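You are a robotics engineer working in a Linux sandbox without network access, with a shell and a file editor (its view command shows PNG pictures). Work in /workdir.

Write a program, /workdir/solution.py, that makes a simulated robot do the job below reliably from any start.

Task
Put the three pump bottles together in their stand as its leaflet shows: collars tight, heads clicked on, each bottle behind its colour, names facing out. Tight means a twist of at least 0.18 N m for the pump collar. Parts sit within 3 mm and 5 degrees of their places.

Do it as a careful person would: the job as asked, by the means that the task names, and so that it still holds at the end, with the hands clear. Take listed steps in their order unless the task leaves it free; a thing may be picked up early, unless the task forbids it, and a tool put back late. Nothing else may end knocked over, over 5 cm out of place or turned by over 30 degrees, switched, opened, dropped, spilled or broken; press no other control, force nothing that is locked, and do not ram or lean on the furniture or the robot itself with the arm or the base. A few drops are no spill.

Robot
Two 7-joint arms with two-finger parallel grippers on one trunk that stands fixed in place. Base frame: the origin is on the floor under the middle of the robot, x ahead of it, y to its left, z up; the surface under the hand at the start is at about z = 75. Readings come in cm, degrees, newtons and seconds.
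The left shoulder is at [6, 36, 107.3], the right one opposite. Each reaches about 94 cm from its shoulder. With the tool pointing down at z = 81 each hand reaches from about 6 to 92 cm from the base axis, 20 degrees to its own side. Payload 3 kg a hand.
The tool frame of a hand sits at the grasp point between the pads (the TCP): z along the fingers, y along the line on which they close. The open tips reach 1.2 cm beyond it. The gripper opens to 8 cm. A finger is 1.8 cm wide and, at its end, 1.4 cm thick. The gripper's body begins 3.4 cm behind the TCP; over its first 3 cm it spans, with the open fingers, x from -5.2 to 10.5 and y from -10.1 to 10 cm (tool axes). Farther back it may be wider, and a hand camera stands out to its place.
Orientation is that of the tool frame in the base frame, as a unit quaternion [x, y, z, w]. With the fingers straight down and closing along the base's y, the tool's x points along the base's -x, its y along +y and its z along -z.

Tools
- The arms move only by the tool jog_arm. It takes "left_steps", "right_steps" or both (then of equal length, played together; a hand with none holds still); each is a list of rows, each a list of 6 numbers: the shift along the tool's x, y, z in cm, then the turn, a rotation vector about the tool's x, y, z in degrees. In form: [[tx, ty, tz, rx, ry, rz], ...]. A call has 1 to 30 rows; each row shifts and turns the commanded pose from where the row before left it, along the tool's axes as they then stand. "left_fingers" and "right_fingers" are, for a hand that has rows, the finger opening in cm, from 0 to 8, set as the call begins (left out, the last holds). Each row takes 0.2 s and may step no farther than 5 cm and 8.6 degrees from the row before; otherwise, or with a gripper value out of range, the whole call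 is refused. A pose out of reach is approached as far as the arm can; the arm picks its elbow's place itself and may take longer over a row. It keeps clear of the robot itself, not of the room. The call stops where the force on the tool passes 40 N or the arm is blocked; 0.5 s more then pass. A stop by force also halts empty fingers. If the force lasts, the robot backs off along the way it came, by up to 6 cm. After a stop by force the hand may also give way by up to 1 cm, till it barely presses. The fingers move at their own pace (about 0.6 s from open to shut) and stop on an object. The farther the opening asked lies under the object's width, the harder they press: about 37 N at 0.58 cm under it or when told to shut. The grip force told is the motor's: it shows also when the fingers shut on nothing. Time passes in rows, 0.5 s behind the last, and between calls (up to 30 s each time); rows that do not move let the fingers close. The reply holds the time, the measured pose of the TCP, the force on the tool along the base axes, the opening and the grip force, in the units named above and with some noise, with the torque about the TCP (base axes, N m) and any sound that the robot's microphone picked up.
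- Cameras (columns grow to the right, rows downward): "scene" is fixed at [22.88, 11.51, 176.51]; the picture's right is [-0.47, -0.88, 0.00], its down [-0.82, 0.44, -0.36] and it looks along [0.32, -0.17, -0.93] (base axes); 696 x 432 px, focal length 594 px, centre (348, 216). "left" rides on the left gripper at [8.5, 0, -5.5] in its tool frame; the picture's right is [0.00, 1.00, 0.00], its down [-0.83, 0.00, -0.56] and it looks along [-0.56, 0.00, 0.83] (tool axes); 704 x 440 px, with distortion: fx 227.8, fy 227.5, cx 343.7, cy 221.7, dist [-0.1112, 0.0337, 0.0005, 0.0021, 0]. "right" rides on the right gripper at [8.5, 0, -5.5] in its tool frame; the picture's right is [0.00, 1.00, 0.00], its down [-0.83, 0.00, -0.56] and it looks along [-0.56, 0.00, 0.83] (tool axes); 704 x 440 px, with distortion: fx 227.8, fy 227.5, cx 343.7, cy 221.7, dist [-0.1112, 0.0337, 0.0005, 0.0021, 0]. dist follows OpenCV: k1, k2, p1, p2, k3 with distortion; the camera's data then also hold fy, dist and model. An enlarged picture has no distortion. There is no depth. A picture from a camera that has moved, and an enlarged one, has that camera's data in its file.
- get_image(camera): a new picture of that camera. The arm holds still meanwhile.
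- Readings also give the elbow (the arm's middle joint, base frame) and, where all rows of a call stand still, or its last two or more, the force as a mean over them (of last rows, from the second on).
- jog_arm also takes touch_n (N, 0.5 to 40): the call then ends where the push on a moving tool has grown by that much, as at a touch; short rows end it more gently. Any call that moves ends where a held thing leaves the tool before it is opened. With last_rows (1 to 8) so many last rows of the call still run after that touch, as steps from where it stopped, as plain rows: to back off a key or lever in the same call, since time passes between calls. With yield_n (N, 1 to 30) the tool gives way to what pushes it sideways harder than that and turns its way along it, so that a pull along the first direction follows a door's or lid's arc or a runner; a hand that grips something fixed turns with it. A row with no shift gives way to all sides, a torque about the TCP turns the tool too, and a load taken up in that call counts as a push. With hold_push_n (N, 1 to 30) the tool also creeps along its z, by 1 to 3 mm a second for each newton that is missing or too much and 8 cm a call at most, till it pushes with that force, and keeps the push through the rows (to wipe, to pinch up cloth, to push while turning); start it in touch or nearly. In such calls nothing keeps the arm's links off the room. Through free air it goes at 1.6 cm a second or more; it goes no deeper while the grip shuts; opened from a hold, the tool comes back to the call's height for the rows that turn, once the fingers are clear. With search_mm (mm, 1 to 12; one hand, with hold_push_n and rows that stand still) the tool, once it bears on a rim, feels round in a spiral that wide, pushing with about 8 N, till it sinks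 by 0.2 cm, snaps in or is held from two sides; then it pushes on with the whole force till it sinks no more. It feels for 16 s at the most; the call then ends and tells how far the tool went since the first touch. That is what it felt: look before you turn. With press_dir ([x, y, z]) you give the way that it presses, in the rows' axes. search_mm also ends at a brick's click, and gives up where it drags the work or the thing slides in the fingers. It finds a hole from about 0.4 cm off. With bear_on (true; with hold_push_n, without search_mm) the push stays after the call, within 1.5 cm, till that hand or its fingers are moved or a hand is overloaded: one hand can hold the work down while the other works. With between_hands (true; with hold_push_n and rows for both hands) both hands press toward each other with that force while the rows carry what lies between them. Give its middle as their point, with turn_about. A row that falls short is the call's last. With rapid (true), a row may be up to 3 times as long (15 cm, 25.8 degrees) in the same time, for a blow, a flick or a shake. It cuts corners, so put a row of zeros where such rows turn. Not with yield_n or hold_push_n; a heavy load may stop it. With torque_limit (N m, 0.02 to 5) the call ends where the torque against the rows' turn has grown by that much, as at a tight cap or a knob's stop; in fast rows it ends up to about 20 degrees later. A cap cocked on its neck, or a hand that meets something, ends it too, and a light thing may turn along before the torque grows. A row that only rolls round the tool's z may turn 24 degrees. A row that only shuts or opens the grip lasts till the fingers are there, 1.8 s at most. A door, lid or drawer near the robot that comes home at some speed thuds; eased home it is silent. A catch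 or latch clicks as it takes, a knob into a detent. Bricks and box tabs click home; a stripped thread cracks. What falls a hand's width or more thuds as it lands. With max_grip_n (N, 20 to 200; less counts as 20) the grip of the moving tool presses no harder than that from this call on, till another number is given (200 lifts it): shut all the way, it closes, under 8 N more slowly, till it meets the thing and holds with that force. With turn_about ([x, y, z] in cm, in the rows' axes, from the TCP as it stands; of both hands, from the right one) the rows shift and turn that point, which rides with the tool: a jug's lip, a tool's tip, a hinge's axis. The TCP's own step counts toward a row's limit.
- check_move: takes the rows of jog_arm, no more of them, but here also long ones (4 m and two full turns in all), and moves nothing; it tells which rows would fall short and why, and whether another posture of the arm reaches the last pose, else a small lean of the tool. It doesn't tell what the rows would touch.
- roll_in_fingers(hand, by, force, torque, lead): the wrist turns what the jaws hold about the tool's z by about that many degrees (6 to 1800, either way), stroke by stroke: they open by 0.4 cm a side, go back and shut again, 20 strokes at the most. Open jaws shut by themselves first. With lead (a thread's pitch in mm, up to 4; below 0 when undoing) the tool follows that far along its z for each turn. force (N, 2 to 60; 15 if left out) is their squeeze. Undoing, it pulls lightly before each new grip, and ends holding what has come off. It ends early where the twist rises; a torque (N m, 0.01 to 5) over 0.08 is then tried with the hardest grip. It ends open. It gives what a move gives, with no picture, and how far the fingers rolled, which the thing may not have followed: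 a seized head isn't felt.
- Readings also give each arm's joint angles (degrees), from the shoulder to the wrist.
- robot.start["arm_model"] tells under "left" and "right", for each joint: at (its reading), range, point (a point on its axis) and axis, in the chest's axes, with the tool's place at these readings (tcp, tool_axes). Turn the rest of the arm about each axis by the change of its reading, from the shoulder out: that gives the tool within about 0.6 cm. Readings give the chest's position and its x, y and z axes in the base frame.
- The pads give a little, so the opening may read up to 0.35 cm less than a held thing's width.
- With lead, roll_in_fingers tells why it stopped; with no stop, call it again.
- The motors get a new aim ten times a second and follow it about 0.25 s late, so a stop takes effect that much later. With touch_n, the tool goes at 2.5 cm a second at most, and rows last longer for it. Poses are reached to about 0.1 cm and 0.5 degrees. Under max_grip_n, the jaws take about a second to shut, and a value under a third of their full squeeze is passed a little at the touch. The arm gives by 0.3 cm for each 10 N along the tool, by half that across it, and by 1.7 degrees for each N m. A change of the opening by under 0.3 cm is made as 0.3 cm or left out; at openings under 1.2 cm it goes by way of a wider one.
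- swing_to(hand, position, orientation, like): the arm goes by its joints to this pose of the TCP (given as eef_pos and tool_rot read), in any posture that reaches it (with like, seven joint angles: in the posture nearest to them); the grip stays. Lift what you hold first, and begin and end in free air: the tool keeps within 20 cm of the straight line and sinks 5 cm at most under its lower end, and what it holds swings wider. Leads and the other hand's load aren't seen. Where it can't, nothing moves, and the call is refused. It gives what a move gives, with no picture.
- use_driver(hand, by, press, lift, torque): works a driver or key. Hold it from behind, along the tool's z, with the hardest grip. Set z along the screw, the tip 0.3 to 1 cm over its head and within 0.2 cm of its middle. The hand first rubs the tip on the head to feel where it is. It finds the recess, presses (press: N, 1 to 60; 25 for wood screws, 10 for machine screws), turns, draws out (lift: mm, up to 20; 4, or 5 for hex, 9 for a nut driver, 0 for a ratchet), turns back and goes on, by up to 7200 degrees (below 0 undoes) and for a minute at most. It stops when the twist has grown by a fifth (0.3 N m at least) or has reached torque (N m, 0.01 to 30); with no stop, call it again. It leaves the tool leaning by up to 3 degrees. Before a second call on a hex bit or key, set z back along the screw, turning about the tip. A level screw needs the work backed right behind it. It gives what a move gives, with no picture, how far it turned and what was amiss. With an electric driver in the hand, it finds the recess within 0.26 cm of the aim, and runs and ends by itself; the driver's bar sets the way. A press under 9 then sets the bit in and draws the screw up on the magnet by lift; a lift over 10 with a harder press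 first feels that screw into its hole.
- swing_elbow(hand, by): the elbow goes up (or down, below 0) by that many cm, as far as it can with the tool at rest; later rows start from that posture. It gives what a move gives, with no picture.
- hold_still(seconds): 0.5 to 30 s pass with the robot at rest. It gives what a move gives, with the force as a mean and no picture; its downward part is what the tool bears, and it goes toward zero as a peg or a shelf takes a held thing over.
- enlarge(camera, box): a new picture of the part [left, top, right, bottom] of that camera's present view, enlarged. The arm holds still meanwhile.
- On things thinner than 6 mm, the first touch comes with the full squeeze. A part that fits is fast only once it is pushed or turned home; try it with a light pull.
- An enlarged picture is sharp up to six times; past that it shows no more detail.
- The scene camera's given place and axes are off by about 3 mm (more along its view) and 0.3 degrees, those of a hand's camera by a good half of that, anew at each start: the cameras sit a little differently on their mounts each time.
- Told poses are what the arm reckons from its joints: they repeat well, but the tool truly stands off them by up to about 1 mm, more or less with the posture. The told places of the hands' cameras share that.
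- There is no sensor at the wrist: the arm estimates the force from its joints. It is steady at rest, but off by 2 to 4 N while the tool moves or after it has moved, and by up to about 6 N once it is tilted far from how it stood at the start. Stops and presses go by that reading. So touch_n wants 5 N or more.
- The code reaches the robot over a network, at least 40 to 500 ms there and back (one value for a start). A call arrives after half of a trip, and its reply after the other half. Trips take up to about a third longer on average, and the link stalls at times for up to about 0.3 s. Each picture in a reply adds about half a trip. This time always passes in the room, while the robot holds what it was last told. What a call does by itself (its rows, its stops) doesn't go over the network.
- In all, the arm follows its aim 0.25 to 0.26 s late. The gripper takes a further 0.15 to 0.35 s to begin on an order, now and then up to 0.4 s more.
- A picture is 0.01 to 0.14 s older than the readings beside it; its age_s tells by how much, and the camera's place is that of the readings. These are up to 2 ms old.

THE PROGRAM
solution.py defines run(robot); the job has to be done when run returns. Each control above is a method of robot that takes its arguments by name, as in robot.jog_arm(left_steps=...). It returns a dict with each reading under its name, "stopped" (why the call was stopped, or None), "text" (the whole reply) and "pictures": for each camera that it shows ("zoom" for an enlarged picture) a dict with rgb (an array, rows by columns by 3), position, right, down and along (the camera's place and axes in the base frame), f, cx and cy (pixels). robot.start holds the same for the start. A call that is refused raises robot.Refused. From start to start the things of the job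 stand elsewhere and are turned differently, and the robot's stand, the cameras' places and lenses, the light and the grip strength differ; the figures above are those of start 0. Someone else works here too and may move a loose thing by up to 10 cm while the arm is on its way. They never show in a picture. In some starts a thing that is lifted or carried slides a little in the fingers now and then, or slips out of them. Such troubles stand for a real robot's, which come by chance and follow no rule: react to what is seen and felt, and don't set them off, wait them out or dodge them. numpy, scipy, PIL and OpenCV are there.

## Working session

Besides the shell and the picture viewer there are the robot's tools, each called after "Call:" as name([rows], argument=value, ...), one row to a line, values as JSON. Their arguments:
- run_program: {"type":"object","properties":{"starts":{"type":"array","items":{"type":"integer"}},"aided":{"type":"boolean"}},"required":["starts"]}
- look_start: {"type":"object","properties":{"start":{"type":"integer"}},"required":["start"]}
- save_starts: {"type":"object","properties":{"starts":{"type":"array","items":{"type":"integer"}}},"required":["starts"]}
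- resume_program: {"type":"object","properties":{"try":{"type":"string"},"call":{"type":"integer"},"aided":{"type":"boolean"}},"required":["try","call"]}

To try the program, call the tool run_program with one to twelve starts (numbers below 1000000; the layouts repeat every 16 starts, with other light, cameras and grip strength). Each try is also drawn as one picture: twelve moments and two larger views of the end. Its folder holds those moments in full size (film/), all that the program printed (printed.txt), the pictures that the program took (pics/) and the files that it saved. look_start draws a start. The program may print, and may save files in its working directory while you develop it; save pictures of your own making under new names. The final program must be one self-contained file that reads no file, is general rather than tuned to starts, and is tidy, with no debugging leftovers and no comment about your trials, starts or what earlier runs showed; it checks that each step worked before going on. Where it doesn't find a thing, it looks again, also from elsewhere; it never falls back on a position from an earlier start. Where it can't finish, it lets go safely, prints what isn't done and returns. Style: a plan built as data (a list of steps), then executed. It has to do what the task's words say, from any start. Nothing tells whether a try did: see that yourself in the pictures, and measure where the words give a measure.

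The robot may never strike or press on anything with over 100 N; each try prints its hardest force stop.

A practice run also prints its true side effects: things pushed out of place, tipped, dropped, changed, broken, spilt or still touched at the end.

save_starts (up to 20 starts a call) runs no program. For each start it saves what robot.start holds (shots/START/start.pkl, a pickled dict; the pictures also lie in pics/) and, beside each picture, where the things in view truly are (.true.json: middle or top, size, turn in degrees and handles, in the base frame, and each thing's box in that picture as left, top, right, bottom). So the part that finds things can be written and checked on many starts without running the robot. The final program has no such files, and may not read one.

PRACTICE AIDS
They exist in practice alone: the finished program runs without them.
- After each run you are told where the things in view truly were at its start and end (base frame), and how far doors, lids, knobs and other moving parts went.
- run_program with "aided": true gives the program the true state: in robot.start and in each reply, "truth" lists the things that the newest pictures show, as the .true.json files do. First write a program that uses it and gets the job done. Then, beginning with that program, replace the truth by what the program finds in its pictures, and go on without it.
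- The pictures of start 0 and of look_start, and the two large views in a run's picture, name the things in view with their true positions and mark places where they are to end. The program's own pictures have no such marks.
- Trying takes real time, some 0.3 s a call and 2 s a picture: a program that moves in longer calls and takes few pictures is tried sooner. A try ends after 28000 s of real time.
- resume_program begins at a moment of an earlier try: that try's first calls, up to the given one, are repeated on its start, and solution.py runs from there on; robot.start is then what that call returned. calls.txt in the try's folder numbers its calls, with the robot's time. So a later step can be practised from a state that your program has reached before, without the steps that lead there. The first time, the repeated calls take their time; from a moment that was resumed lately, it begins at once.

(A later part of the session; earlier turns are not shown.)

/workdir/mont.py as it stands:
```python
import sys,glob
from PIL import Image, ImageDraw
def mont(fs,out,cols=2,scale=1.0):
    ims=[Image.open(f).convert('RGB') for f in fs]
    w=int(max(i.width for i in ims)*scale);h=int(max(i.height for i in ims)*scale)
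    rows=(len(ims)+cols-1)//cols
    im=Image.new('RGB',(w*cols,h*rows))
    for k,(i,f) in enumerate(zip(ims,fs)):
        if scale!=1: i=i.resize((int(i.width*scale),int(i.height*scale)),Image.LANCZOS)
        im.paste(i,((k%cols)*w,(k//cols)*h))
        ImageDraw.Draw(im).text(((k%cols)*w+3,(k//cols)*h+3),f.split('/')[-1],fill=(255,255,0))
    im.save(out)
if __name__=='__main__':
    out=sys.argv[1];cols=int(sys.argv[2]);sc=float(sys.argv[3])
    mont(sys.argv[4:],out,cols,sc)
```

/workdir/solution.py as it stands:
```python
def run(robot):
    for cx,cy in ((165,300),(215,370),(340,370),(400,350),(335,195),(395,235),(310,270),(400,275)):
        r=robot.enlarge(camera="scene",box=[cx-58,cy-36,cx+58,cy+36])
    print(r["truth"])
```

Call:
run_program(starts=[8], aided=true)

```text
start 8: the program ran to its end; ended at 5 s after 8 calls; force stops 0; side effects: none; picture: runs/003_start8/film.png
truly, at the start (base frame, cm): refill bottle middle [71.0, 8.5, 82.4], turned -90.0 degrees; pump chamber middle [71.0, -26.5, 82.5], turned -90.0 degrees; pump spring middle [52.2, -12.5, 77.7], turned -170.0 degrees; pump piston middle [75.2, -4.9, 78.3], turned 146.0 degrees; refill bottle middle [71.0, 16.9, 82.4], turned -86.0 degrees; pump chamber middle [71.0, -34.0, 82.5], turned -90.0 degrees; pump spring middle [45.6, -5.3, 77.7], turned 37.0 degrees; pump piston middle [44.9, 16.7, 78.3], turned 88.0 degrees; refill bottle middle [71.0, 25.3, 82.4], turned -93.0 degrees; pump chamber middle [71.0, -41.5, 82.5], turned -90.0 degrees; pump spring middle [63.9, 27.8, 77.7], turned 42.0 degrees; pump piston middle [51.5, 22.4, 78.3], turned 129.0 degrees; drip tray middle [56.3, -13.0, 77.0], turned -86.0 degrees; name strip middle [48.5, 16.0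, 77.6], turned -90.0 degrees; pump collar middle [62.0, -26.5, 77.6], turned -90.0 degrees; pump head middle [52.1, -26.5, 77.2], turned -90.0 degrees
truly, at the end (base frame, cm): refill bottle middle [71.0, 8.5, 82.4], turned -90.0 degrees; pump chamber middle [71.0, -26.5, 82.5], turned -90.0 degrees; pump spring middle [52.2, -12.5, 77.7], turned -170.0 degrees; pump piston middle [75.2, -4.9, 78.3], turned 146.0 degrees; refill bottle middle [71.0, 16.9, 82.4], turned -86.0 degrees; pump chamber middle [71.0, -34.0, 82.5], turned -90.0 degrees; pump spring middle [45.6, -5.3, 77.7], turned 37.0 degrees; pump piston middle [44.9, 16.7, 78.3], turned 88.0 degrees; refill bottle middle [71.0, 25.3, 82.4], turned -93.0 degrees; pump chamber middle [71.0, -41.5, 82.5], turned -90.0 degrees; pump spring middle [63.9, 27.8, 77.7], turned 42.0 degrees; pump piston middle [51.5, 22.4, 78.3], turned 129.0 degrees; drip tray middle [56.3, -13.0, 77.0], turned -86.0 degrees; name strip middle [48.5, 16.0, 77.6], turned -90.0 degrees; pump collar middle [62.0, -26.5, 77.6], turned -90.0 degrees; pump head middle [52.1, -26.5, 77.2], turned -90.0 degrees
[{'name': 'refill bottle', 'centre': [71.0, 8.5, 82.4], 'size': [5.2, 5.2, 12.4], 'yaw': -90.0, 'tilt': 0, 'foot_top_z': [76.2, 88.6]}, {'name': 'pump chamber', 'centre': [71.0, -26.5, 82.5], 'size': [2.6, 2.6, 12.6], 'yaw': -90.0, 'tilt': 0, 'foot_top_z': [76.2, 88.8]}, {'name': 'pump spring', 'centre': [52.2, -12.5, 77.7], 'size': [1.3, 1.2, 3.0], 'yaw': -170.0, 'tilt': 0, 'foot_top_z': [76.2, 79.2]}, {'name': 'pump piston', 'centre': [75.2, -4.9, 78.3], 'size': [1.4, 1.4, 4.2], 'yaw': 146.0, 'tilt': 0, 'foot_top_z': [76.2, 80.4]}, {'name': 'refill bottle', 'centre': [71.0, 16.9, 82.4], 'size': [5.2, 5.2, 12.4], 'yaw': -86.0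, 'tilt': 0, 'foot_top_z': [76.2, 88.6]}, {'name': 'pump chamber', 'centre': [71.0, -34.0, 82.5], 'size': [2.6, 2.6, 12.6], 'yaw': -90.0, 'tilt': 0, 'foot_top_z': [76.2, 88.8]}, {'name': 'pump spring', 'centre': [45.6, -5.3, 77.7], 'size': [1.3, 1.2, 3.0], 'yaw': 37.0, 'tilt': 0, 'foot_top_z': [76.2, 79.2]}, {'name': 'pump piston', 'centre': [44.9, 16.7, 78.3], 'size': [1.4, 1.4, 4.2], 'yaw': 88.0, 'tilt': 0, 'foot_top_z': [76.2, 80.4]}, {'name': 'refill bottle', 'centre': [71.0, 25.3, 82.4], 'size': [5.2, 5.2, 12.4], 'yaw': -93.0, 'tilt': 0, 'foot_top_z': [76.2, 88.6]}, {'name': 'pump chamber', 'centre': [71.0, -41.5, 82.5], 'size': [2.6, 2.6, 12.6], 'yaw': -90.0, 'tilt': 0, 'foot_top_z': [76.2, 88.8]}, {'name': 'pump spring', 'centre': [63.9, 27.8, 77.7], 'size': [1.3, 1.2, 3.0], 'yaw': 42.0, 'tilt': 0, 'foot_top_z': [76.2, 79.2]}, {'name': 'pump piston', 'centre': [51.5, 22.4, 78.3], 'size': [1.4, 1.4, 4.2], 'yaw': 129.0, 'tilt': 0, 'foot_top_z': [76.2, 80.4]}, {'name': 'drip tray', 'centre': [56.3, -13.0, 77.0], 'size': [19.0, 2.8, 1.7], 'yaw': -86.0, 'tilt': 0, 'foot_top_z': [76.2, 77.9]}, {'name': 'name strip', 'centre': [48.5, 16.0, 77.6], 'size': [20.0, 0.4, 2.8], 'yaw': -90.0, 'tilt': 0, 'foot_top_z': [76.2, 79.0]}, {'name': 'pump collar', 'centre': [62.0, -26.5, 77.6], 'size': [3.5, 3.5, 2.8], 'yaw': -90.0, 'tilt': 0, 'foot_top_z': [76.2, 79.0]}, {'name': 'pump head', 'centre': [52.1, -26.5, 77.2], 'size': [2.6, 5.3, 2.1], 'yaw': -90.0, 'tilt': 0, 'foot_top_z': [76.2, 78.3]}]
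```

```bash
cd /workdir; python3 mont.py v/a.png 2 1 runs/003_start8/pics/00[1-4]_zoom.png; python3 mont.py v/b.png 2 1 runs/003_start8/pics/00[5-8]_zoom.png
```

```text
(no output)
```

View /workdir/v/a.png

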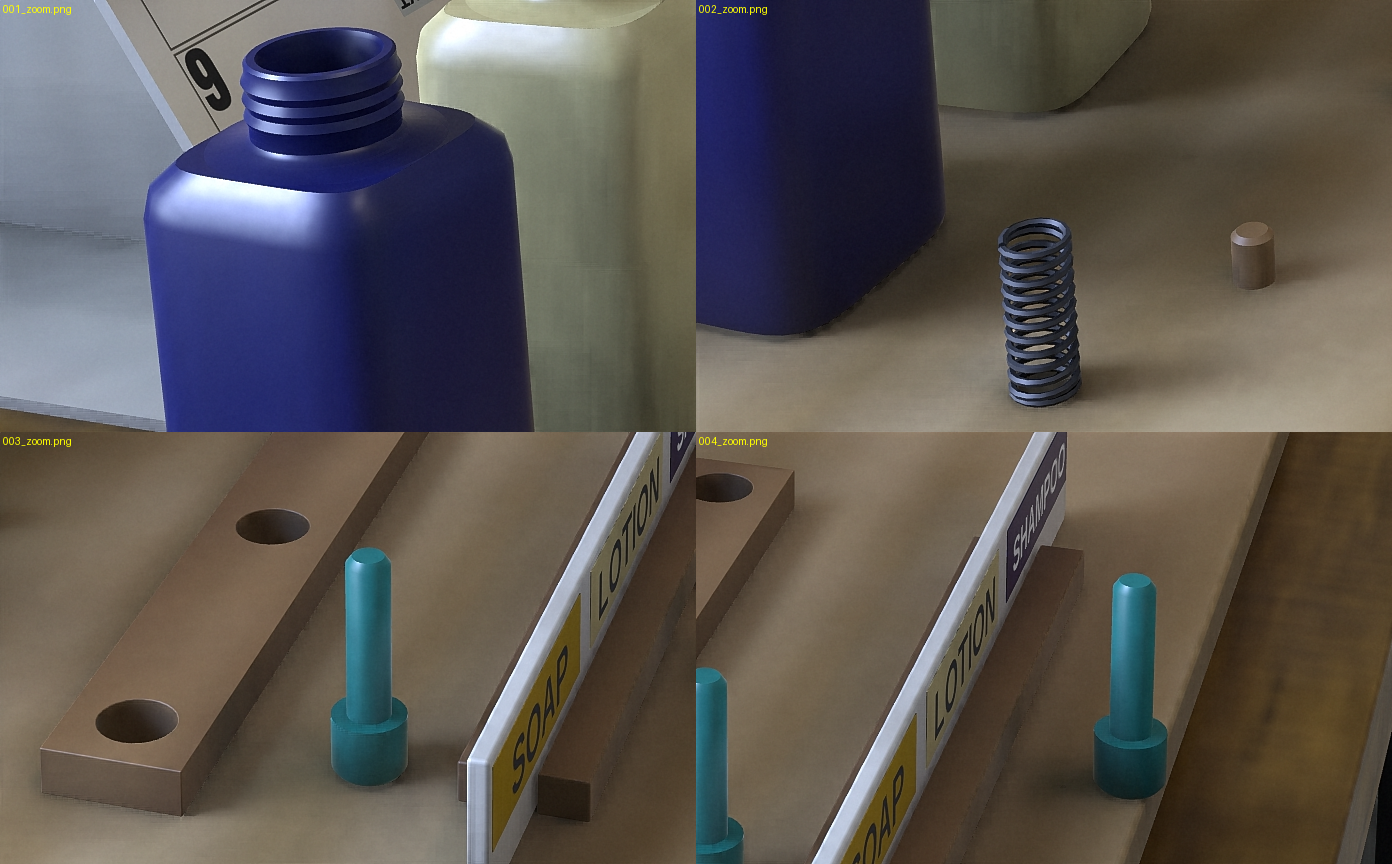

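View /workdir/v/b.png

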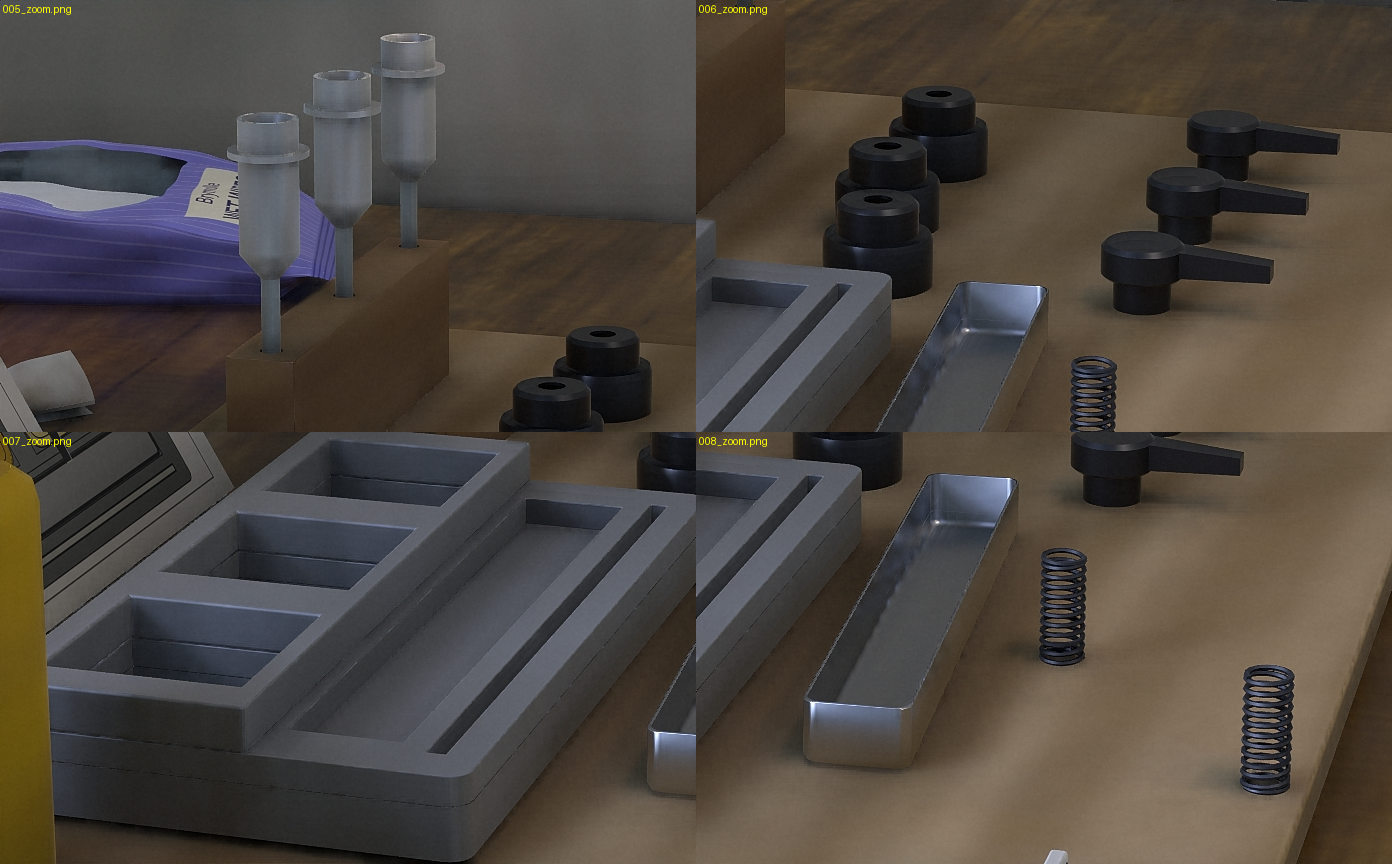

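```bash
cd /workdir; mkdir -p dev; cat > dev/lib0.py <<'E'
import numpy as np, math
from scipy.spatial.transform import Rotation as Rot
np.set_printoptions(precision=3, suppress=True, linewidth=150)
DOWN=np.diag([-1.,1.,-1.])
def rot(ax,deg): return Rot.from_rotvec(np.radians(deg)*np.array(ax,float)/np.linalg.norm(ax)).as_matrix()
def ori(yaw=0,tilt=0): return rot([0,0,1],yaw)@DOWN@rot([0,1,0],tilt)
class Arm:
    def __init__(s,robot,side):
        s.robot=robot; s.side=side; s.take(robot.start)
    def take(s,r):
        s.r=r
        s.p=np.array(r[s.side+'_eef_pos']); s.R=Rot.from_quat(r[s.side+'_tool_rot']).as_matrix()
        s.f=np.array(r[s.side+'_wrist_force']); s.w=r[s.side+'_grip_width']; s.q=r[s.side+'_joint angles']
        return r
    def rows(s,p,R,step=4.5,turn=8,p0=None,R0=None):
        p0=s.p if p0 is None else p0; R0=s.R if R0 is None else R0
        rv=Rot.from_matrix(R0.T@R).as_rotvec()
        n=max(1,math.ceil(np.linalg.norm(p-p0)/step),math.ceil(np.degrees(np.linalg.norm(rv))/turn))
        return [[*map(float,(R0@Rot.from_rotvec(rv*k/n).as_matrix()).T@(p-p0)/n),*map(float,np.degrees(rv)/n)] for k in range(n)]
    def jog(s,rows,fingers=None,**kw):
        a={s.side+'_steps':rows}
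        if fingers is not None: a[s.side+'_fingers']=fingers
        return s.take(s.robot.jog_arm(**a,**kw))
    def go(s,p,R=None,fingers=None,step=4.5,say=True,**kw):
        p=np.array(p,float); R=s.R if R is None else R
        rows=s.rows(p,R,step)
        for i in range(0,len(rows),30):
            r=s.jog(rows[i:i+30],fingers,**kw)
            if r['stopped']: break
        if say: print(s.side,'t',r['time_s'],'go',p,'err',s.p-p,'rot',np.degrees(Rot.from_matrix(s.R@R.T).as_rotvec()),'f',s.f,'w',s.w,r['stopped'])
        return r
    def grip(s,w,**kw):
        r=s.jog([[0]*6],w,**kw); print(s.side,'grip',w,'->',s.w,r[s.side+'_finger_force'],r['stopped']); return r
    def zoom(s,pt,k=6,cam=None):
        cam=cam or s.side
        c=np.array([8.5,0,-5.5]); v=s.R.T@(np.array(pt)-s.p)-c
        x=v[1];y=v@[-.8279,0,-.5608];z=v@[-.5608,0,.8279]
        x/=z;y/=z;r2=x*x+y*y;d=1-.1112*r2+.0337*r2*r2
        u=343.7+227.8*x*d;w=221.7+227.5*y*d
        return s.robot.enlarge(camera=cam,box=[round(u-352/k),round(w-220/k),round(u+352/k),round(w+220/k)])
E
cat > dev/e1.py <<'E'
def run(robot):
    L=Arm(robot,'left');R=Arm(robot,'right')
    r=L.go([50,30,108],ori()); print(r['text']); print(r['pictures'].keys() if 'pictures' in r else None)
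    L.go([50,30,108],ori())
    L.go([50,30,108],ori())
    for p,o in (([58,-9,95],ori()),([62,-9,95],ori(0,-25)),([60,-12,95],ori(60)),([60,-6,95],ori(-60))):
        R.go(p,o);R.go(p,o)
        robot.get_image(camera='right')
        R.zoom([61,-9,78.5],2)
    R.go([58,-9,95],ori())
    for y in (-16,-2): 
        R.zoom([64,y,79],5);R.zoom([57.5,y,78],5)
    r=robot.enlarge(camera='right',box=[200,260,490,440]); print(r['text'],r['pictures']['zoom'].keys())
    print(robot.check_move(right_steps=[[0,0,0,0,90,0]]))
E
cat dev/lib0.py dev/e1.py > solution.py
```

```text
(no output)
```

Call:
run_program(starts=[0], aided=true)

```text
start 0: the program crashed; ended at 7 s after 11 calls; force stops 0; side effects: none; picture: runs/004_start0/film.png
truly, at the start (base frame, cm): refill bottle middle [66.0, 8.5, 82.4], turned -90.0 degrees; pump chamber middle [66.0, -26.5, 82.5], turned -90.0 degrees; pump spring middle [51.9, 2.8, 77.7], turned -165.0 degrees; pump piston middle [56.8, 5.5, 78.3], turned -48.0 degrees; refill bottle middle [66.0, 16.9, 82.4], turned -86.0 degrees; pump chamber middle [66.0, -34.0, 82.5], turned -90.0 degrees; pump spring middle [41.2, 20.8, 77.7], turned 23.0 degrees; pump piston middle [40.6, 17.7, 78.3], turned -146.0 degrees; refill bottle middle [65.5, 26.5, 82.4], turned -82.0 degrees; pump chamber middle [66.0, -41.5, 82.5], turned -90.0 degrees; pump spring middle [60.6, 16.4, 77.7], turned 20.0 degrees; pump piston middle [48.1, 5.2, 78.3], turned -31.0 degrees; drip tray middle [46.5, -10.5, 77.0], turned -54.0 degrees; name strip middle [43.5, 16.0, 77.6], turned -90.0 degrees; pump collar middle [57.0, -26.5, 77.6], turned -90.0 degrees; pump head middle [47.1, -26.5, 77.2], turned -90.0 degrees
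truly, at the end (base frame, cm): refill bottle middle [66.0, 8.5, 82.4], turned -90.0 degrees; pump chamber middle [66.0, -26.5, 82.5], turned -90.0 degrees; pump spring middle [51.9, 2.8, 77.7], turned -165.0 degrees; pump piston middle [56.8, 5.5, 78.3], turned -48.0 degrees; refill bottle middle [66.0, 16.9, 82.4], turned -86.0 degrees; pump chamber middle [66.0, -34.0, 82.5], turned -90.0 degrees; pump spring middle [41.2, 20.8, 77.7], turned 23.0 degrees; pump piston middle [40.6, 17.7, 78.3], turned -146.0 degrees; refill bottle middle [65.5, 26.5, 82.4], turned -82.0 degrees; pump chamber middle [66.0, -41.5, 82.5], turned -90.0 degrees; pump spring middle [60.6, 16.4, 77.7], turned 20.0 degrees; pump piston middle [48.1, 5.2, 78.3], turned -31.0 degrees; drip tray middle [46.5, -10.5, 77.0], turned -54.0 degrees; name strip middle [43.5, 16.0, 77.6], turned -90.0 degrees; pump collar middle [57.0, -26.5, 77.6], turned -90.0 degrees; pump head middle [47.1, -26.5, 77.2], turned -90.0 degrees
left t 1.0 go [ 50.  30. 108.] err [ 0.02 -0.08 -0.02] rot [-0.115 -0.115 -0.115] f [ 1.9  0.7 -1.5] w 8.0 None
time_s: 1.0
left_eef_pos: [50.02, 29.92, 107.98]
left_tool_rot: [0.001, 1.0, -0.001, 0.001]
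left_wrist_force: [1.9, 0.7, -1.5]
left_torque: [0.04, 0.25, -0.32]
left_grip_width: 8.0
left_finger_force: 0.0
left_joint angles: [4.1, -18.4, 3.5, 137.0, 1.4, 61.1, 6.7]
left_elbow: [3.8, 35.6, 139.91]
right_eef_pos: [56.38, -24.13, 108.48]
right_tool_rot: [0.0, 1.0, 0.0, -0.001]
right_wrist_force: [0.1, 0.1, -1.7]
right_torque: [-0.11, 0.12, 0.15]
right_grip_width: 8.0
right_finger_force: 0.0
right_joint angles: [7.7, -5.7, 5.5, 123.1, 0.6, 62.7, 12.8]
right_elbow: [10.91, -34.6, 139.6]
left joints allow a turn about the tool's z of: [260.0, -120.0]
chest position: [0.05, -0.02, 107.32]
chest axes: [[1.0, 0.0, -0.0004], [0.0, 1.0, 0.0002], [0.0004, -0.0002, 1.0]]
dict_keys([])
left t 1.7 go [ 50.  30. 108.] err [-0.02  0.1   0.02] rot [0.    0.115 0.   ] f [ 1.8  1.1 -3.1] w 8.0 None
left t 2.5 go [ 50.  30. 108.] err [-0.06 -0.02  0.  ] rot [ 0.     0.115 -0.115] f [ 0.4  0.8 -1.7] w 8.0 None
right t 4.0 go [58. -9. 95.] err [0.02 0.05 0.06] rot [-0.229  0.115 -0.115] f [ 1.1 -1.9  0.4] w 8.0 None
right t 4.8 go [58. -9. 95.] err [ 0.   -0.02 -0.09] rot [0. 0. 0.] f [ 0.6 -0.8 -0.6] w 8.0 None
right t 6.3 go [62. -9. 95.] err [ 0.03  0.03 -0.01] rot [ 0.273 -0.07  -0.174] f [-1.6 -1.1 -3.6] w 8.0 None
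right t 7.1 go [62. -9. 95.] err [-0.02 -0.1   0.06] rot [ 0.261 -0.07   0.41 ] f [-2.  -0.7 -2.6] w 8.0 None
Traceback (most recent call last):
  File "solution.py", line 49, in run
    R.zoom([61,-9,78.5],2)
    ~~~~~~^^^^^^^^^^^^^^^^
  File "solution.py", line 40, in zoom
    return s.robot.enlarge(camera=cam,box=[round(u-352/k),round(w-220/k),round(u+352/k),round(w+220/k)])
           ~~~~~~~~~~~~~~~^^^^^^^^^^^^^^^^^^^^^^^^^^^^^^^^^^^^^^^^^^^^^^^^^^^^^^^^^^^^^^^^^^^^^^^^^^^^^^
Refused: -27 is not a number from 0 to 440
```

```bash
cd /workdir; python3 - <<'E'
s=open('dev/lib0.py').read()
s=s.replace("        return s.robot.enlarge(","        u=np.clip(u,352/k,704-352/k);w=np.clip(w,220/k,440-220/k)\n        return s.robot.enlarge(")
open('dev/lib0.py','w').write(s)
E
cat > dev/e1.py <<'E'
def run(robot):
    L=Arm(robot,'left');R=Arm(robot,'right')
    L.go([50,30,108],ori())
    p0=L.p.copy()
    for k in range(3):
        L.jog([[0]*6]); print('zero',L.p-p0,L.f)
    for d in ([.02,0,0],)*4+([-.02,0,0],)*4+([0,.05,0],)*4+([0,-.05,0],)*4+([0,0,.05],)*3+([0,0,-.05],)*3+([0,0,2],[0,0,-2],[2,0,0],[-2,0,0],[0,2,0],[0,-2,0]):
        L.jog([d+[0,0,0]]); print(d,L.p-p0,L.f)
    for k in range(3):
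        L.take(robot.hold_still(seconds=1)); print('still',L.p-p0,L.f)
    for p,o in (([58,-9,95],ori()),([56,-9,95],ori(0,25)),([60,-12,95],ori(60)),([60,-6,95],ori(-60))):
        R.go(p,o)
        robot.get_image(camera='right')
        R.zoom([61,-9,78.5],2)
    R.go([58,-9,95],ori())
    for y in (-16,-2): 
        R.zoom([64,y,79],5);R.zoom([57.5,y,78],5)
    r=robot.enlarge(camera='right',box=[200,260,490,440]); print(r['text'],r['pictures']['zoom'].keys())
    print(robot.check_move(right_steps=[[0,0,0,0,90,0]]))
E
cat dev/lib0.py dev/e1.py > solution.py
```

```text
(no output)
```

Call:
run_program(starts=[0], aided=true)

```text
start 0: the program ran to its end; ended at 41 s after 54 calls; force stops 0; side effects: none; picture: runs/005_start0/film.png
truly, at the start (base frame, cm): refill bottle middle [66.0, 8.5, 82.4], turned -90.0 degrees; pump chamber middle [66.0, -26.5, 82.5], turned -90.0 degrees; pump spring middle [51.9, 2.8, 77.7], turned -165.0 degrees; pump piston middle [56.8, 5.5, 78.3], turned -48.0 degrees; refill bottle middle [66.0, 16.9, 82.4], turned -86.0 degrees; pump chamber middle [66.0, -34.0, 82.5], turned -90.0 degrees; pump spring middle [41.2, 20.8, 77.7], turned 23.0 degrees; pump piston middle [40.6, 17.7, 78.3], turned -146.0 degrees; refill bottle middle [65.5, 26.5, 82.4], turned -82.0 degrees; pump chamber middle [66.0, -41.5, 82.5], turned -90.0 degrees; pump spring middle [60.6, 16.4, 77.7], turned 20.0 degrees; pump piston middle [48.1, 5.2, 78.3], turned -31.0 degrees; drip tray middle [46.5, -10.5, 77.0], turned -54.0 degrees; name strip middle [43.5, 16.0, 77.6], turned -90.0 degrees; pump collar middle [57.0, -26.5, 77.6], turned -90.0 degrees; pump head middle [47.1, -26.5, 77.2], turned -90.0 degrees
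truly, at the end (base frame, cm): refill bottle middle [66.0, 8.5, 82.4], turned -90.0 degrees; pump chamber middle [66.0, -26.5, 82.5], turned -90.0 degrees; pump spring middle [51.9, 2.8, 77.7], turned -165.0 degrees; pump piston middle [56.8, 5.5, 78.3], turned -48.0 degrees; refill bottle middle [66.0, 16.9, 82.4], turned -86.0 degrees; pump chamber middle [66.0, -34.0, 82.5], turned -90.0 degrees; pump spring middle [41.2, 20.8, 77.7], turned 23.0 degrees; pump piston middle [40.6, 17.7, 78.3], turned -146.0 degrees; refill bottle middle [65.5, 26.5, 82.4], turned -82.0 degrees; pump chamber middle [66.0, -41.5, 82.5], turned -90.0 degrees; pump spring middle [60.6, 16.4, 77.7], turned 20.0 degrees; pump piston middle [48.1, 5.2, 78.3], turned -31.0 degrees; drip tray middle [46.5, -10.5, 77.0], turned -54.0 degrees; name strip middle [43.5, 16.0, 77.6], turned -90.0 degrees; pump collar middle [57.0, -26.5, 77.6], turned -90.0 degrees; pump head middle [47.1, -26.5, 77.2], turned -90.0 degrees
'stopped': None, 'text': 'right hand would fall short: row 1 (row 1: the arm is stretched; short by 0.1 cm and 21.0 degrees; no clear posture reaches the last pose from here)', 'right hand would fall short': 'row 1 (row 1: the arm is stretched; short by 0.1 cm and 21.0 degrees; no clear posture reaches the last pose from here)', 'truth': [{'name': 'refill bottle', 'centre': [66.0, 8.5, 82.4], 'size': [5.2, 5.2, 12.4], 'yaw': -90.0, 'tilt': 0, 'foot_top_z': [76.2, 88.6]}, {'name': 'pump chamber', 'centre': [66.0, -26.5, 82.5], 'size': [2.6, 2.6, 12.6], 'yaw': -90.0, 'tilt': 0, 'foot_top_z': [76.2, 88.8]}, {'name': 'pump spring', 'centre': [51.9, 2.8, 77.7], 'size': [1.3, 1.2, 3.0], 'yaw': -165.0, 'tilt': 0, 'foot_top_z': [76.2, 79.2]}, {'name': 'pump piston', 'centre': [56.8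, 5.5, 78.3], 'size': [1.4, 1.4, 4.2], 'yaw': -48.0, 'tilt': 0, 'foot_top_z': [76.2, 80.4]}, {'name': 'refill bottle', 'centre': [66.0, 16.9, 82.4], 'size': [5.2, 5.2, 12.4], 'yaw': -86.0, 'tilt': 0, 'foot_top_z': [76.2, 88.6]}, {'name': 'pump chamber', 'centre': [66.0, -34.0, 82.5], 'size': [2.6, 2.6, 12.6], 'yaw': -90.0, 'tilt': 0, 'foot_top_z': [76.2, 88.8]}, {'name': 'pump spring', 'centre': [41.2, 20.8, 77.7], 'size': [1.3, 1.2, 3.0], 'yaw': 23.0, 'tilt': 0, 'foot_top_z': [76.2, 79.2]}, {'name': 'pump piston', 'centre': [40.6, 17.7, 78.3], 'size': [1.4, 1.4, 4.2], 'yaw': -146.0, 'tilt': 0, 'foot_top_z': [76.2, 80.4]}, {'name': 'refill bottle', 'centre': [65.5, 26.5, 82.4], 'size': [5.2, 5.2, 12.4], 'yaw': -82.0, 'tilt': 0, 'foot_top_z': [76.2, 88.6]}, {'name': 'pump chamber', 'centre': [66.0, -41.5, 82.5], 'size': [2.6, 2.6, 12.6], 'yaw': -90.0, 'tilt': 0, 'foot_top_z': [76.2, 88.8]}, {'name': 'pump spring', 'centre': [60.6, 16.4, 77.7], 'size': [1.3, 1.2, 3.0], 'yaw': 20.0, 'tilt': 0, 'foot_top_z': [76.2, 79.2]}, {'name': 'pump piston', 'centre': [48.1, 5.2, 78.3], 'size': [1.4, 1.4, 4.2], 'yaw': -31.0, 'tilt': 0, 'foot_top_z': [76.2, 80.4]}, {'name': 'drip tray', 'centre': [46.5, -10.5, 77.0], 'size': [19.0, 2.8, 1.7], 'yaw': -54.0, 'tilt': 0, 'foot_top_z': [76.2, 77.9]}, {'name': 'name strip', 'centre': [43.5, 16.0, 77.6], 'size': [20.0, 0.4, 2.8], 'yaw': -90.0, 'tilt': 0, 'foot_top_z': [76.2, 79.0]}, {'name': 'pump collar', 'centre': [57.0, -26.5, 77.6], 'size': [3.5, 3.5, 2.8], 'yaw': -90.0, 'tilt': 0, 'foot_top_z': [76.2, 79.0]}, {'name': 'pump head', 'centre': [47.1, -26.5, 77.2], 'size': [2.6, 5.3, 2.1], 'yaw': -90.0, 'tilt': 0, 'foot_top_z': [76.2, 78.3]}], 'pictures': {}}
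```

```bash
cd /workdir; head -c 4200 runs/005_start0/printed.txt; ls runs/005_start0/pics | tr '\n' ' '; python3 mont.py v/a.png 2 1 $(ls runs/005_start0/pics/*.png | sed -n '4,9p');  python3 mont.py v/b.png 2 1 $(ls runs/005_start0/pics/*.png | sed -n '12,16p')
```

```text
left t 1.0 go [ 50.  30. 108.] err [ 0.   -0.07 -0.04] rot [-0.115 -0.115 -0.115] f [ 2.   0.3 -1.2] w 8.0 None
zero [-0.07  0.08  0.04] [ 0.9  1.2 -1.2]
zero [-0.07  0.07  0.03] [ 1.   1.2 -1.2]
zero [-0.07  0.07  0.03] [ 1.   1.2 -1.2]
[0.02, 0, 0] [-0.07  0.07  0.03] [ 1.   1.2 -1.2]
[0.02, 0, 0] [-0.07  0.07  0.03] [ 0.9  1.1 -1.2]
[0.02, 0, 0] [-0.07  0.07  0.03] [ 1.   1.2 -1.2]
[0.02, 0, 0] [-0.07  0.07  0.03] [ 1.   1.2 -1.2]
[-0.02, 0, 0] [-0.07  0.07  0.03] [ 0.9  1.2 -1.2]
[-0.02, 0, 0] [-0.07  0.07  0.03] [ 1.   1.1 -1.2]
[-0.02, 0, 0] [-0.07  0.08  0.03] [ 1.   1.2 -1.2]
[-0.02, 0, 0] [-0.07  0.07  0.03] [ 1.   1.2 -1.2]
[0, 0.05, 0] [-0.01  0.17  0.02] [-0.3  2.  -1. ]
[0, 0.05, 0] [-0.01  0.16  0.02] [-0.3  1.9 -1. ]
[0, 0.05, 0] [-0.01  0.16  0.02] [-0.3  2.  -1. ]
[0, 0.05, 0] [ 0.05  0.22 -0.01] [0.6 1.5 0.3]
[0, -0.05, 0] [ 0.05  0.22 -0.01] [0.6 1.5 0.2]
[0, -0.05, 0] [0.   0.13 0.01] [0.4 0.6 0.4]
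[0, -0.05, 0] [0.   0.14 0.  ] [0.4 0.7 0.3]
[0, -0.05, 0] [-0.05  0.05  0.01] [ 0.2 -0.1 -0.8]
[0, 0, 0.05] [-0.06  0.06  0.01] [ 0.1 -0.1 -0.8]
[0, 0, 0.05] [-0.06  0.06  0.01] [ 0.2 -0.1 -0.9]
[0, 0, 0.05] [-0.04  0.03 -0.1 ] [ 1.7  0.3 -0.3]
[0, 0, -0.05] [-0.05  0.03 -0.09] [ 1.6  0.4 -0.4]
[0, 0, -0.05] [-0.07  0.04  0.03] [ 2.2 -0.1 -0.3]
[0, 0, -0.05] [-0.07  0.03  0.02] [ 2.2 -0.1 -0.3]
[0, 0, 2] [-0.06  0.03 -1.92] [2.1 1.7 0.6]
[0, 0, -2] [-0.04  0.04  0.06] [ 0.5  1.3 -0.7]
[2, 0, 0] [-1.97  0.09 -0.03] [2.2 3.  1. ]
[-2, 0, 0] [0.02 0.07 0.08] [1.7 2.5 0.4]
[0, 2, 0] [0.01 2.04 0.08] [1.2 0.5 0. ]
[0, -2, 0] [-0.01  0.07  0.07] [1.8 2.5 0.7]
still [-0.02  0.04  0.08] [1.6 2.2 0.9]
still [-0.02  0.04  0.07] [1.6 2.3 0.9]
still [-0.02  0.04  0.08] [1.6 2.3 1. ]
right t 30.4 go [58. -9. 95.] err [0.   0.03 0.05] rot [-0.229  0.115 -0.115] f [-0.6 -2.2  2. ] w 8.0 None
right t 32.0 go [56. -9. 95.] err [ 0.04 -0.08 -0.04] rot [ 0.224 -0.178 -0.05 ] f [ 0.6 -0.5 -0.7] w 8.0 None
right t 34.6 go [ 60. -12.  95.] err [ 0.05  0.04 -0.05] rot [-0.099 -0.057  0.158] f [-0.5 -0.7 -0.2] w 8.0 None
right t 38.5 go [60. -6. 95.] err [-0.08  0.    0.02] rot [ 0.198 -0.115 -0.101] f [ 0.  -0.6  0.9] w 8.0 None
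right t 40.9 go [58. -9. 95.] err [ 0.02 -0.06  0.02] rot [0.    0.    0.115] f [0.9 0.1 0.9] w 8.0 None
2.18 times; it has an f, cx and cy of its own dict_keys(['position', 'right', 'down', 'along', 'f', 'cx', 'cy', 'age_s', 'rgb'])
{'stopped': None, 'text': 'right hand would fall short: row 1 (row 1: the arm is stretched; short by 0.1 cm and 21.0 degrees; no clear posture reaches the last pose from here)', 'right hand would fall short': 'row 1 (row 1: the arm is stretched; short by 0.1 cm and 21.0 degrees; no clear posture reaches the last pose from here)', 'truth': [{'name': 'refill bottle', 'centre': [66.0, 8.5, 82.4], 'size': [5.2, 5.2, 12.4], 'yaw': -90.0, 'tilt': 0, 'foot_top_z': [76.2, 88.6]}, {'name': 'pump chamber', 'centre': [66.0, -26.5, 82.5], 'size': [2.6, 2.6, 12.6], 'yaw': -90.0, 'tilt': 0, 'foot_top_z': [76.2, 88.8]}, {'name': 'pump spring', 'centre': [51.9, 2.8, 77.7], 'size': [1.3, 1.2, 3.0], 'yaw': -165.0, 'tilt': 0, 'foot_top_z': [76.2, 79.2]}, {'name': 'pump piston', 'centre': [56.8, 5.5, 78.3], 'size': [1.4, 1.4, 4.2], 'yaw': -48.0, 'tilt': 0, 'foot_top_z': [76.2, 80.4]}, {'name': 'refill bottle', 'centre': [66.0, 16.9, 82.4], 'size': [5.2, 5.2, 12.4], 'yaw': -86.0, 'tilt': 0, 'foot_top_z': [76.2, 88.6]}, {'name': 'pump chamber', 'centre': [66.0, -34.0, 82.5], 'size': [2.6, 2.6, 12.6], 'yaw': -90.0, 'tilt': 0, 'foot_top_z': [76.2, 88.8]}, {'name': 'pump spring', 'centre': [41.2, 20.8, 77.7], 'size': [1.3, 1.2, 3.0], 'yaw': 23.0, 'tilt': 0, 'foot_top_z': [76.2, 79.2]}, {'name': 'pump piston', 'centre': [40.6, 17.7, 78.3], 'size': [1.4, 1.4, 4.2], 'yaw': -146.0, 'tilt': 0, 'foot_top_z': [76.2, 80.4]}, {'name': 'refill bottle', 'centre': [65.5, 26.5, 82.4], 'size': [5.2, 5.2, 12.4], 'yaw': -82.0, 'tilt': 0, 'foot_top_z': [76.2, 88.6]}, {'name': 'pump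 chamber', 'centre': [66.0, -41.5, 82.5], 'size': [2.6, 2.6, 12.6], 'yaw': -90.0, 'tilt': 0, 'foot_top_z': [76.2, 88.8]}, {'name': 'pump spring', 'centre': [60.6, 16.4, 77.7], 'size': [1.3, 1.2, 3.0], 'yaw': 20.0, 'tilt': 0, 'foot_top_z': [7000_left.json 000_left.png 000_right.json 000_right.png 000_scene.json 000_scene.png 042_right.json 042_right.png 043_zoom.json 043_zoom.png 045_right.json 045_right.png 046_zoom.json 046_zoom.png 049_right.json 049_right.png 050_zoom.json 050_zoom.png 052_right.json 052_right.png 053_zoom.json 053_zoom.png 056_zoom.json 056_zoom.png 057_zoom.json 057_zoom.png 058_zoom.json 058_zoom.png 059_zoom.json 059_zoom.png 060_zoom.json 060_zoom.png 
```

View /workdir/v/a.png

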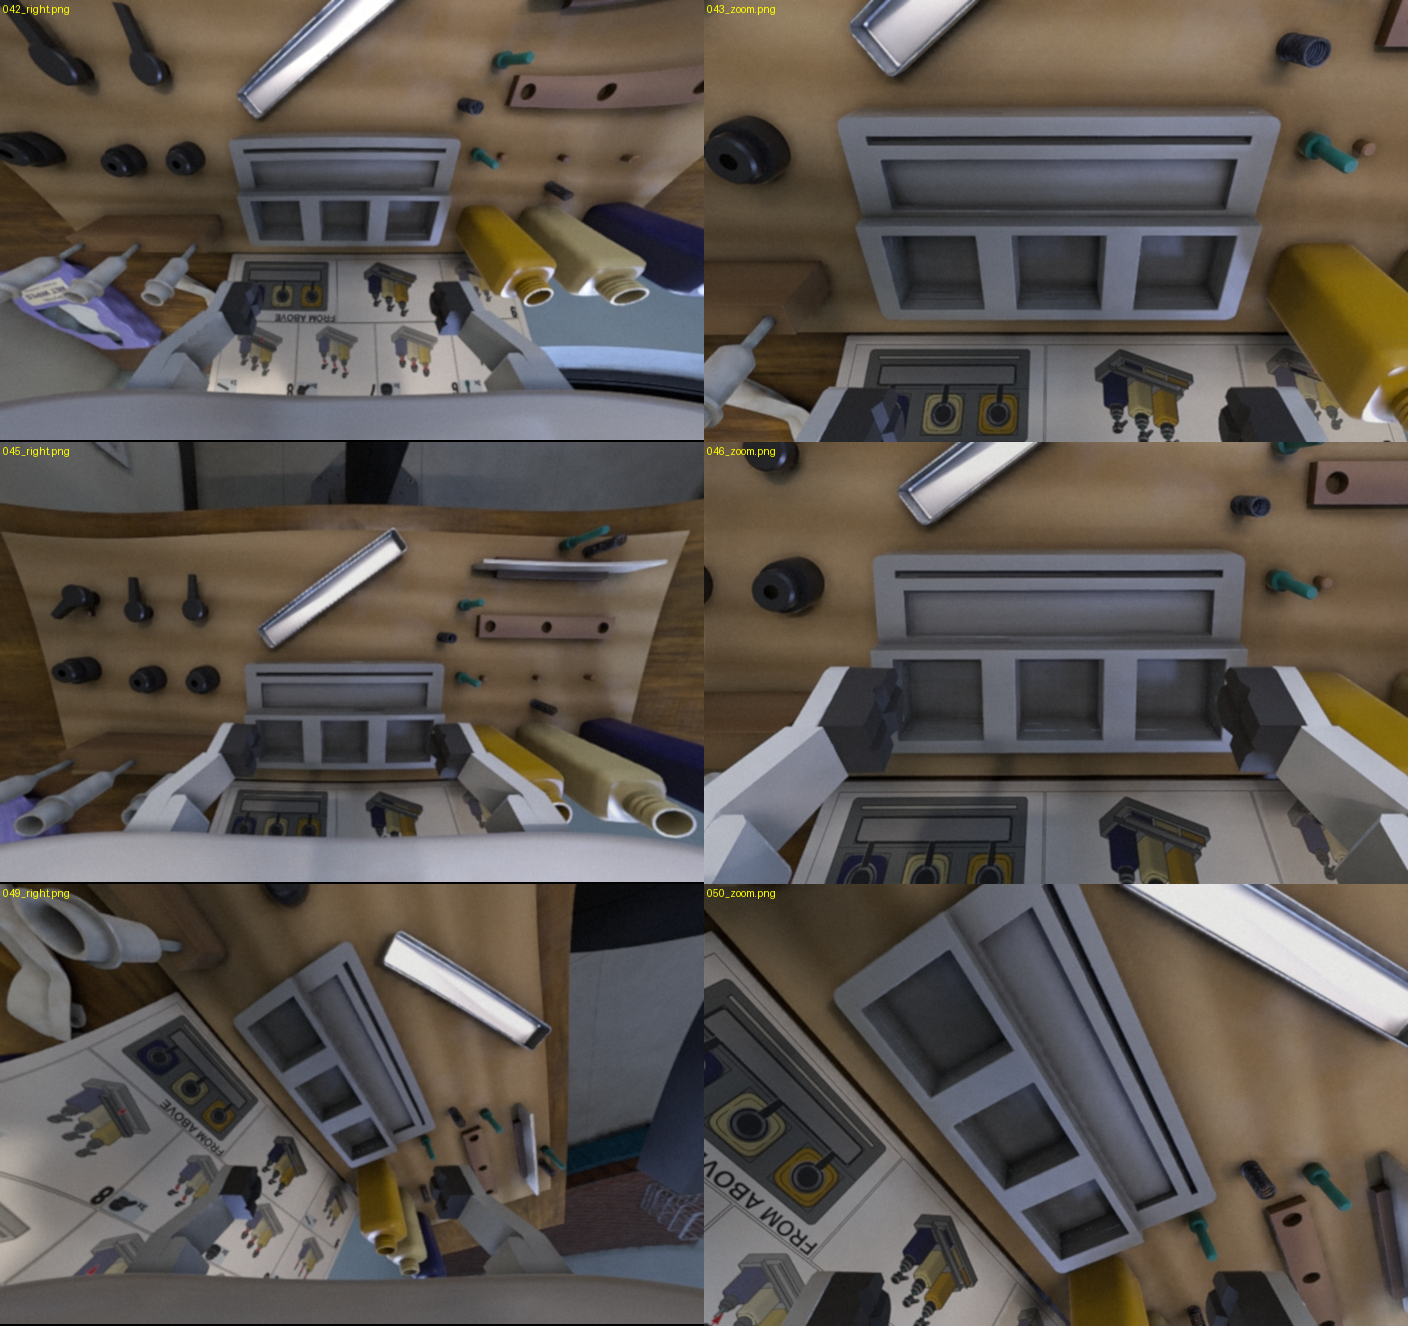

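View /workdir/v/b.png

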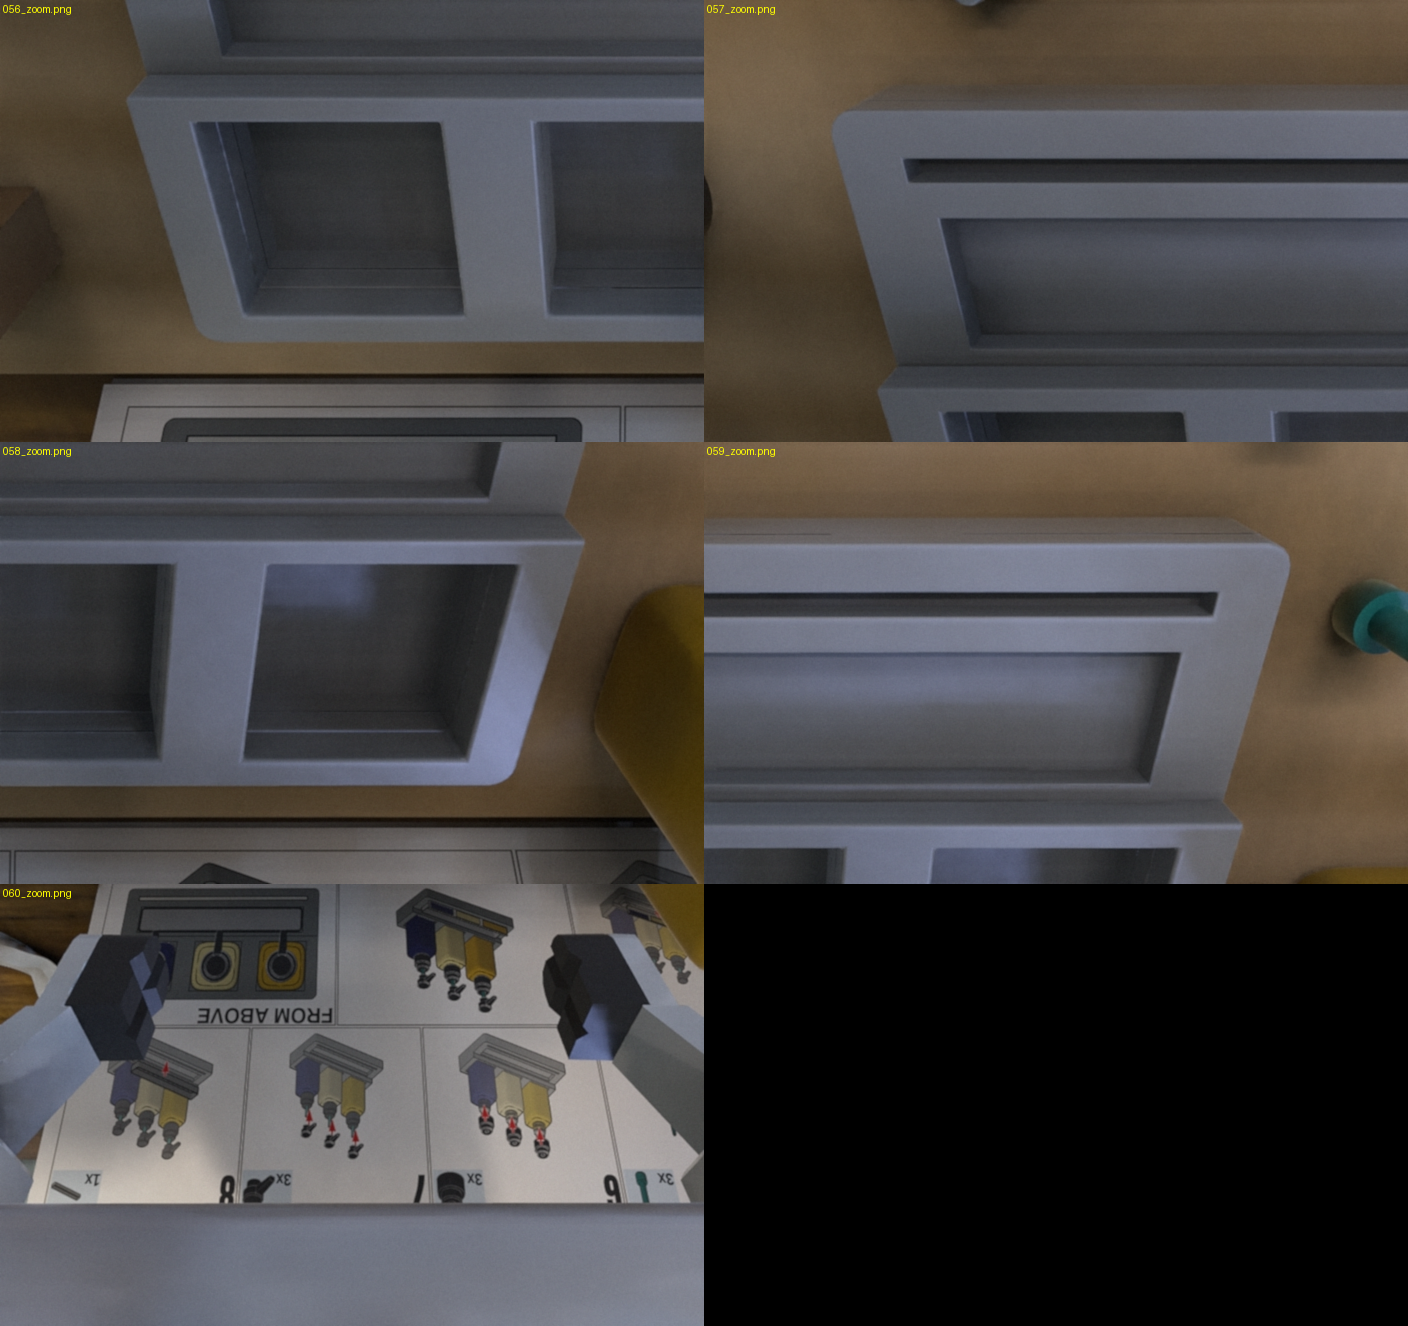

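```bash
cd /workdir; cat > dev/cam0.py <<'E'
import numpy as np, json, cv2
from scipy.spatial.transform import Rotation as Rot
from scipy.ndimage import map_coordinates
np.set_printoptions(precision=3, suppress=True, linewidth=150)
class Cam:
    def __init__(s,path):
        d=json.load(open(path.replace('.png','.json'))); s.d=d
        s.rgb=cv2.imread(path)[...,::-1].copy()
        s.C=np.array(d['position']); M=np.array([d['right'],d['down'],d['along']]); u,_,v=np.linalg.svd(M); s.M=u@v
        s.f=d['f'];s.cx=d['cx'];s.cy=d['cy'];s.cal=np.zeros(6)
    def pose(s,cal=None):
        cal=s.cal if cal is None else cal
        return s.C+s.M.T@cal[:3], Rot.from_rotvec(np.radians(cal[3:])).as_matrix()@s.M
    def proj(s,P,cal=None):
        C,M=s.pose(cal); v=(np.array(P,float)-C)@M.T
        return v[...,:2]/v[...,2:]*s.f+[s.cx,s.cy]
    def ray(s,uv):
        C,M=s.pose(); d=M.T@np.array([(uv[0]-s.cx)/s.f,(uv[1]-s.cy)/s.f,1]); return C,d/np.linalg.norm(d)
    def at(s,uv,z):
        C,d=s.ray(uv); return C+d*(z-C[2])/d[2]
def tri(*obs):
    A=np.zeros((3,3));b=np.zeros(3)
    for c,uv in obs:
        C,d=c.ray(uv);P=np.eye(3)-np.outer(d,d);A+=P;b+=P@C
    return np.linalg.solve(A,b)
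E
python3 - <<'E'
import sys; sys.path.insert(0,'dev')
from cam0 import *
c={k:Cam(f'runs/005_start0/pics/0{k}_zoom.png') for k in (43,46,50,53,56,57,58,59)}
print(tri((c[56],(191,121)),(c[50],(860-704,1012-884))), tri((c[57],(940-704,218)),(c[50],(978-704,945-884))))
for uv in ((191,121),(442,121),(530,121),(241,316),(465,316),(127,100),(300,342)): print(c[56].at(uv,79.4))
for uv in ((266,121),(521,121),(243,318),(469,318),(584,99)): print(c[58].at(uv,79.4))
for uv in ((199,157),(204,182),(236,218),(266,348),(300,111),(132,150),(193,366)): print(c[57].at(uv,78.2))
for uv in ((515,150),(512,175),(478,210),(447,340)): print(c[59].at(uv,78.2))
E
```

```text
[ 63.53  -19.157  79.936] [ 58.947 -18.844  76.817]
[ 61.09 -19.08  79.4 ]
[ 61.075 -13.616  79.4  ]
[ 61.07  -11.699  79.4  ]
[ 66.535 -19.133  79.4  ]
[ 66.521 -13.627  79.4  ]
[ 60.581 -20.336  79.4  ]
[ 67.365 -17.832  79.4  ]
[61.079 -4.196 79.4  ]
[61.071  1.318 79.4  ]
[66.542 -4.127 79.4  ]
[66.535  1.39  79.4  ]
[60.535  2.532 79.4  ]
[ 55.835 -19.021  78.2  ]
[ 56.348 -19.048  78.2  ]
[ 57.11  -18.562  78.2  ]
[ 60.134 -18.59   78.2  ]
[ 54.918 -16.762  78.2  ]
[ 55.697 -20.357  78.2  ]
[ 60.593 -20.373  78.2  ]
[55.814  1.234 78.2  ]
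[56.324  1.307 78.2  ]
[57.061  0.784 78.2  ]
[60.057  0.818 78.2  ]
```

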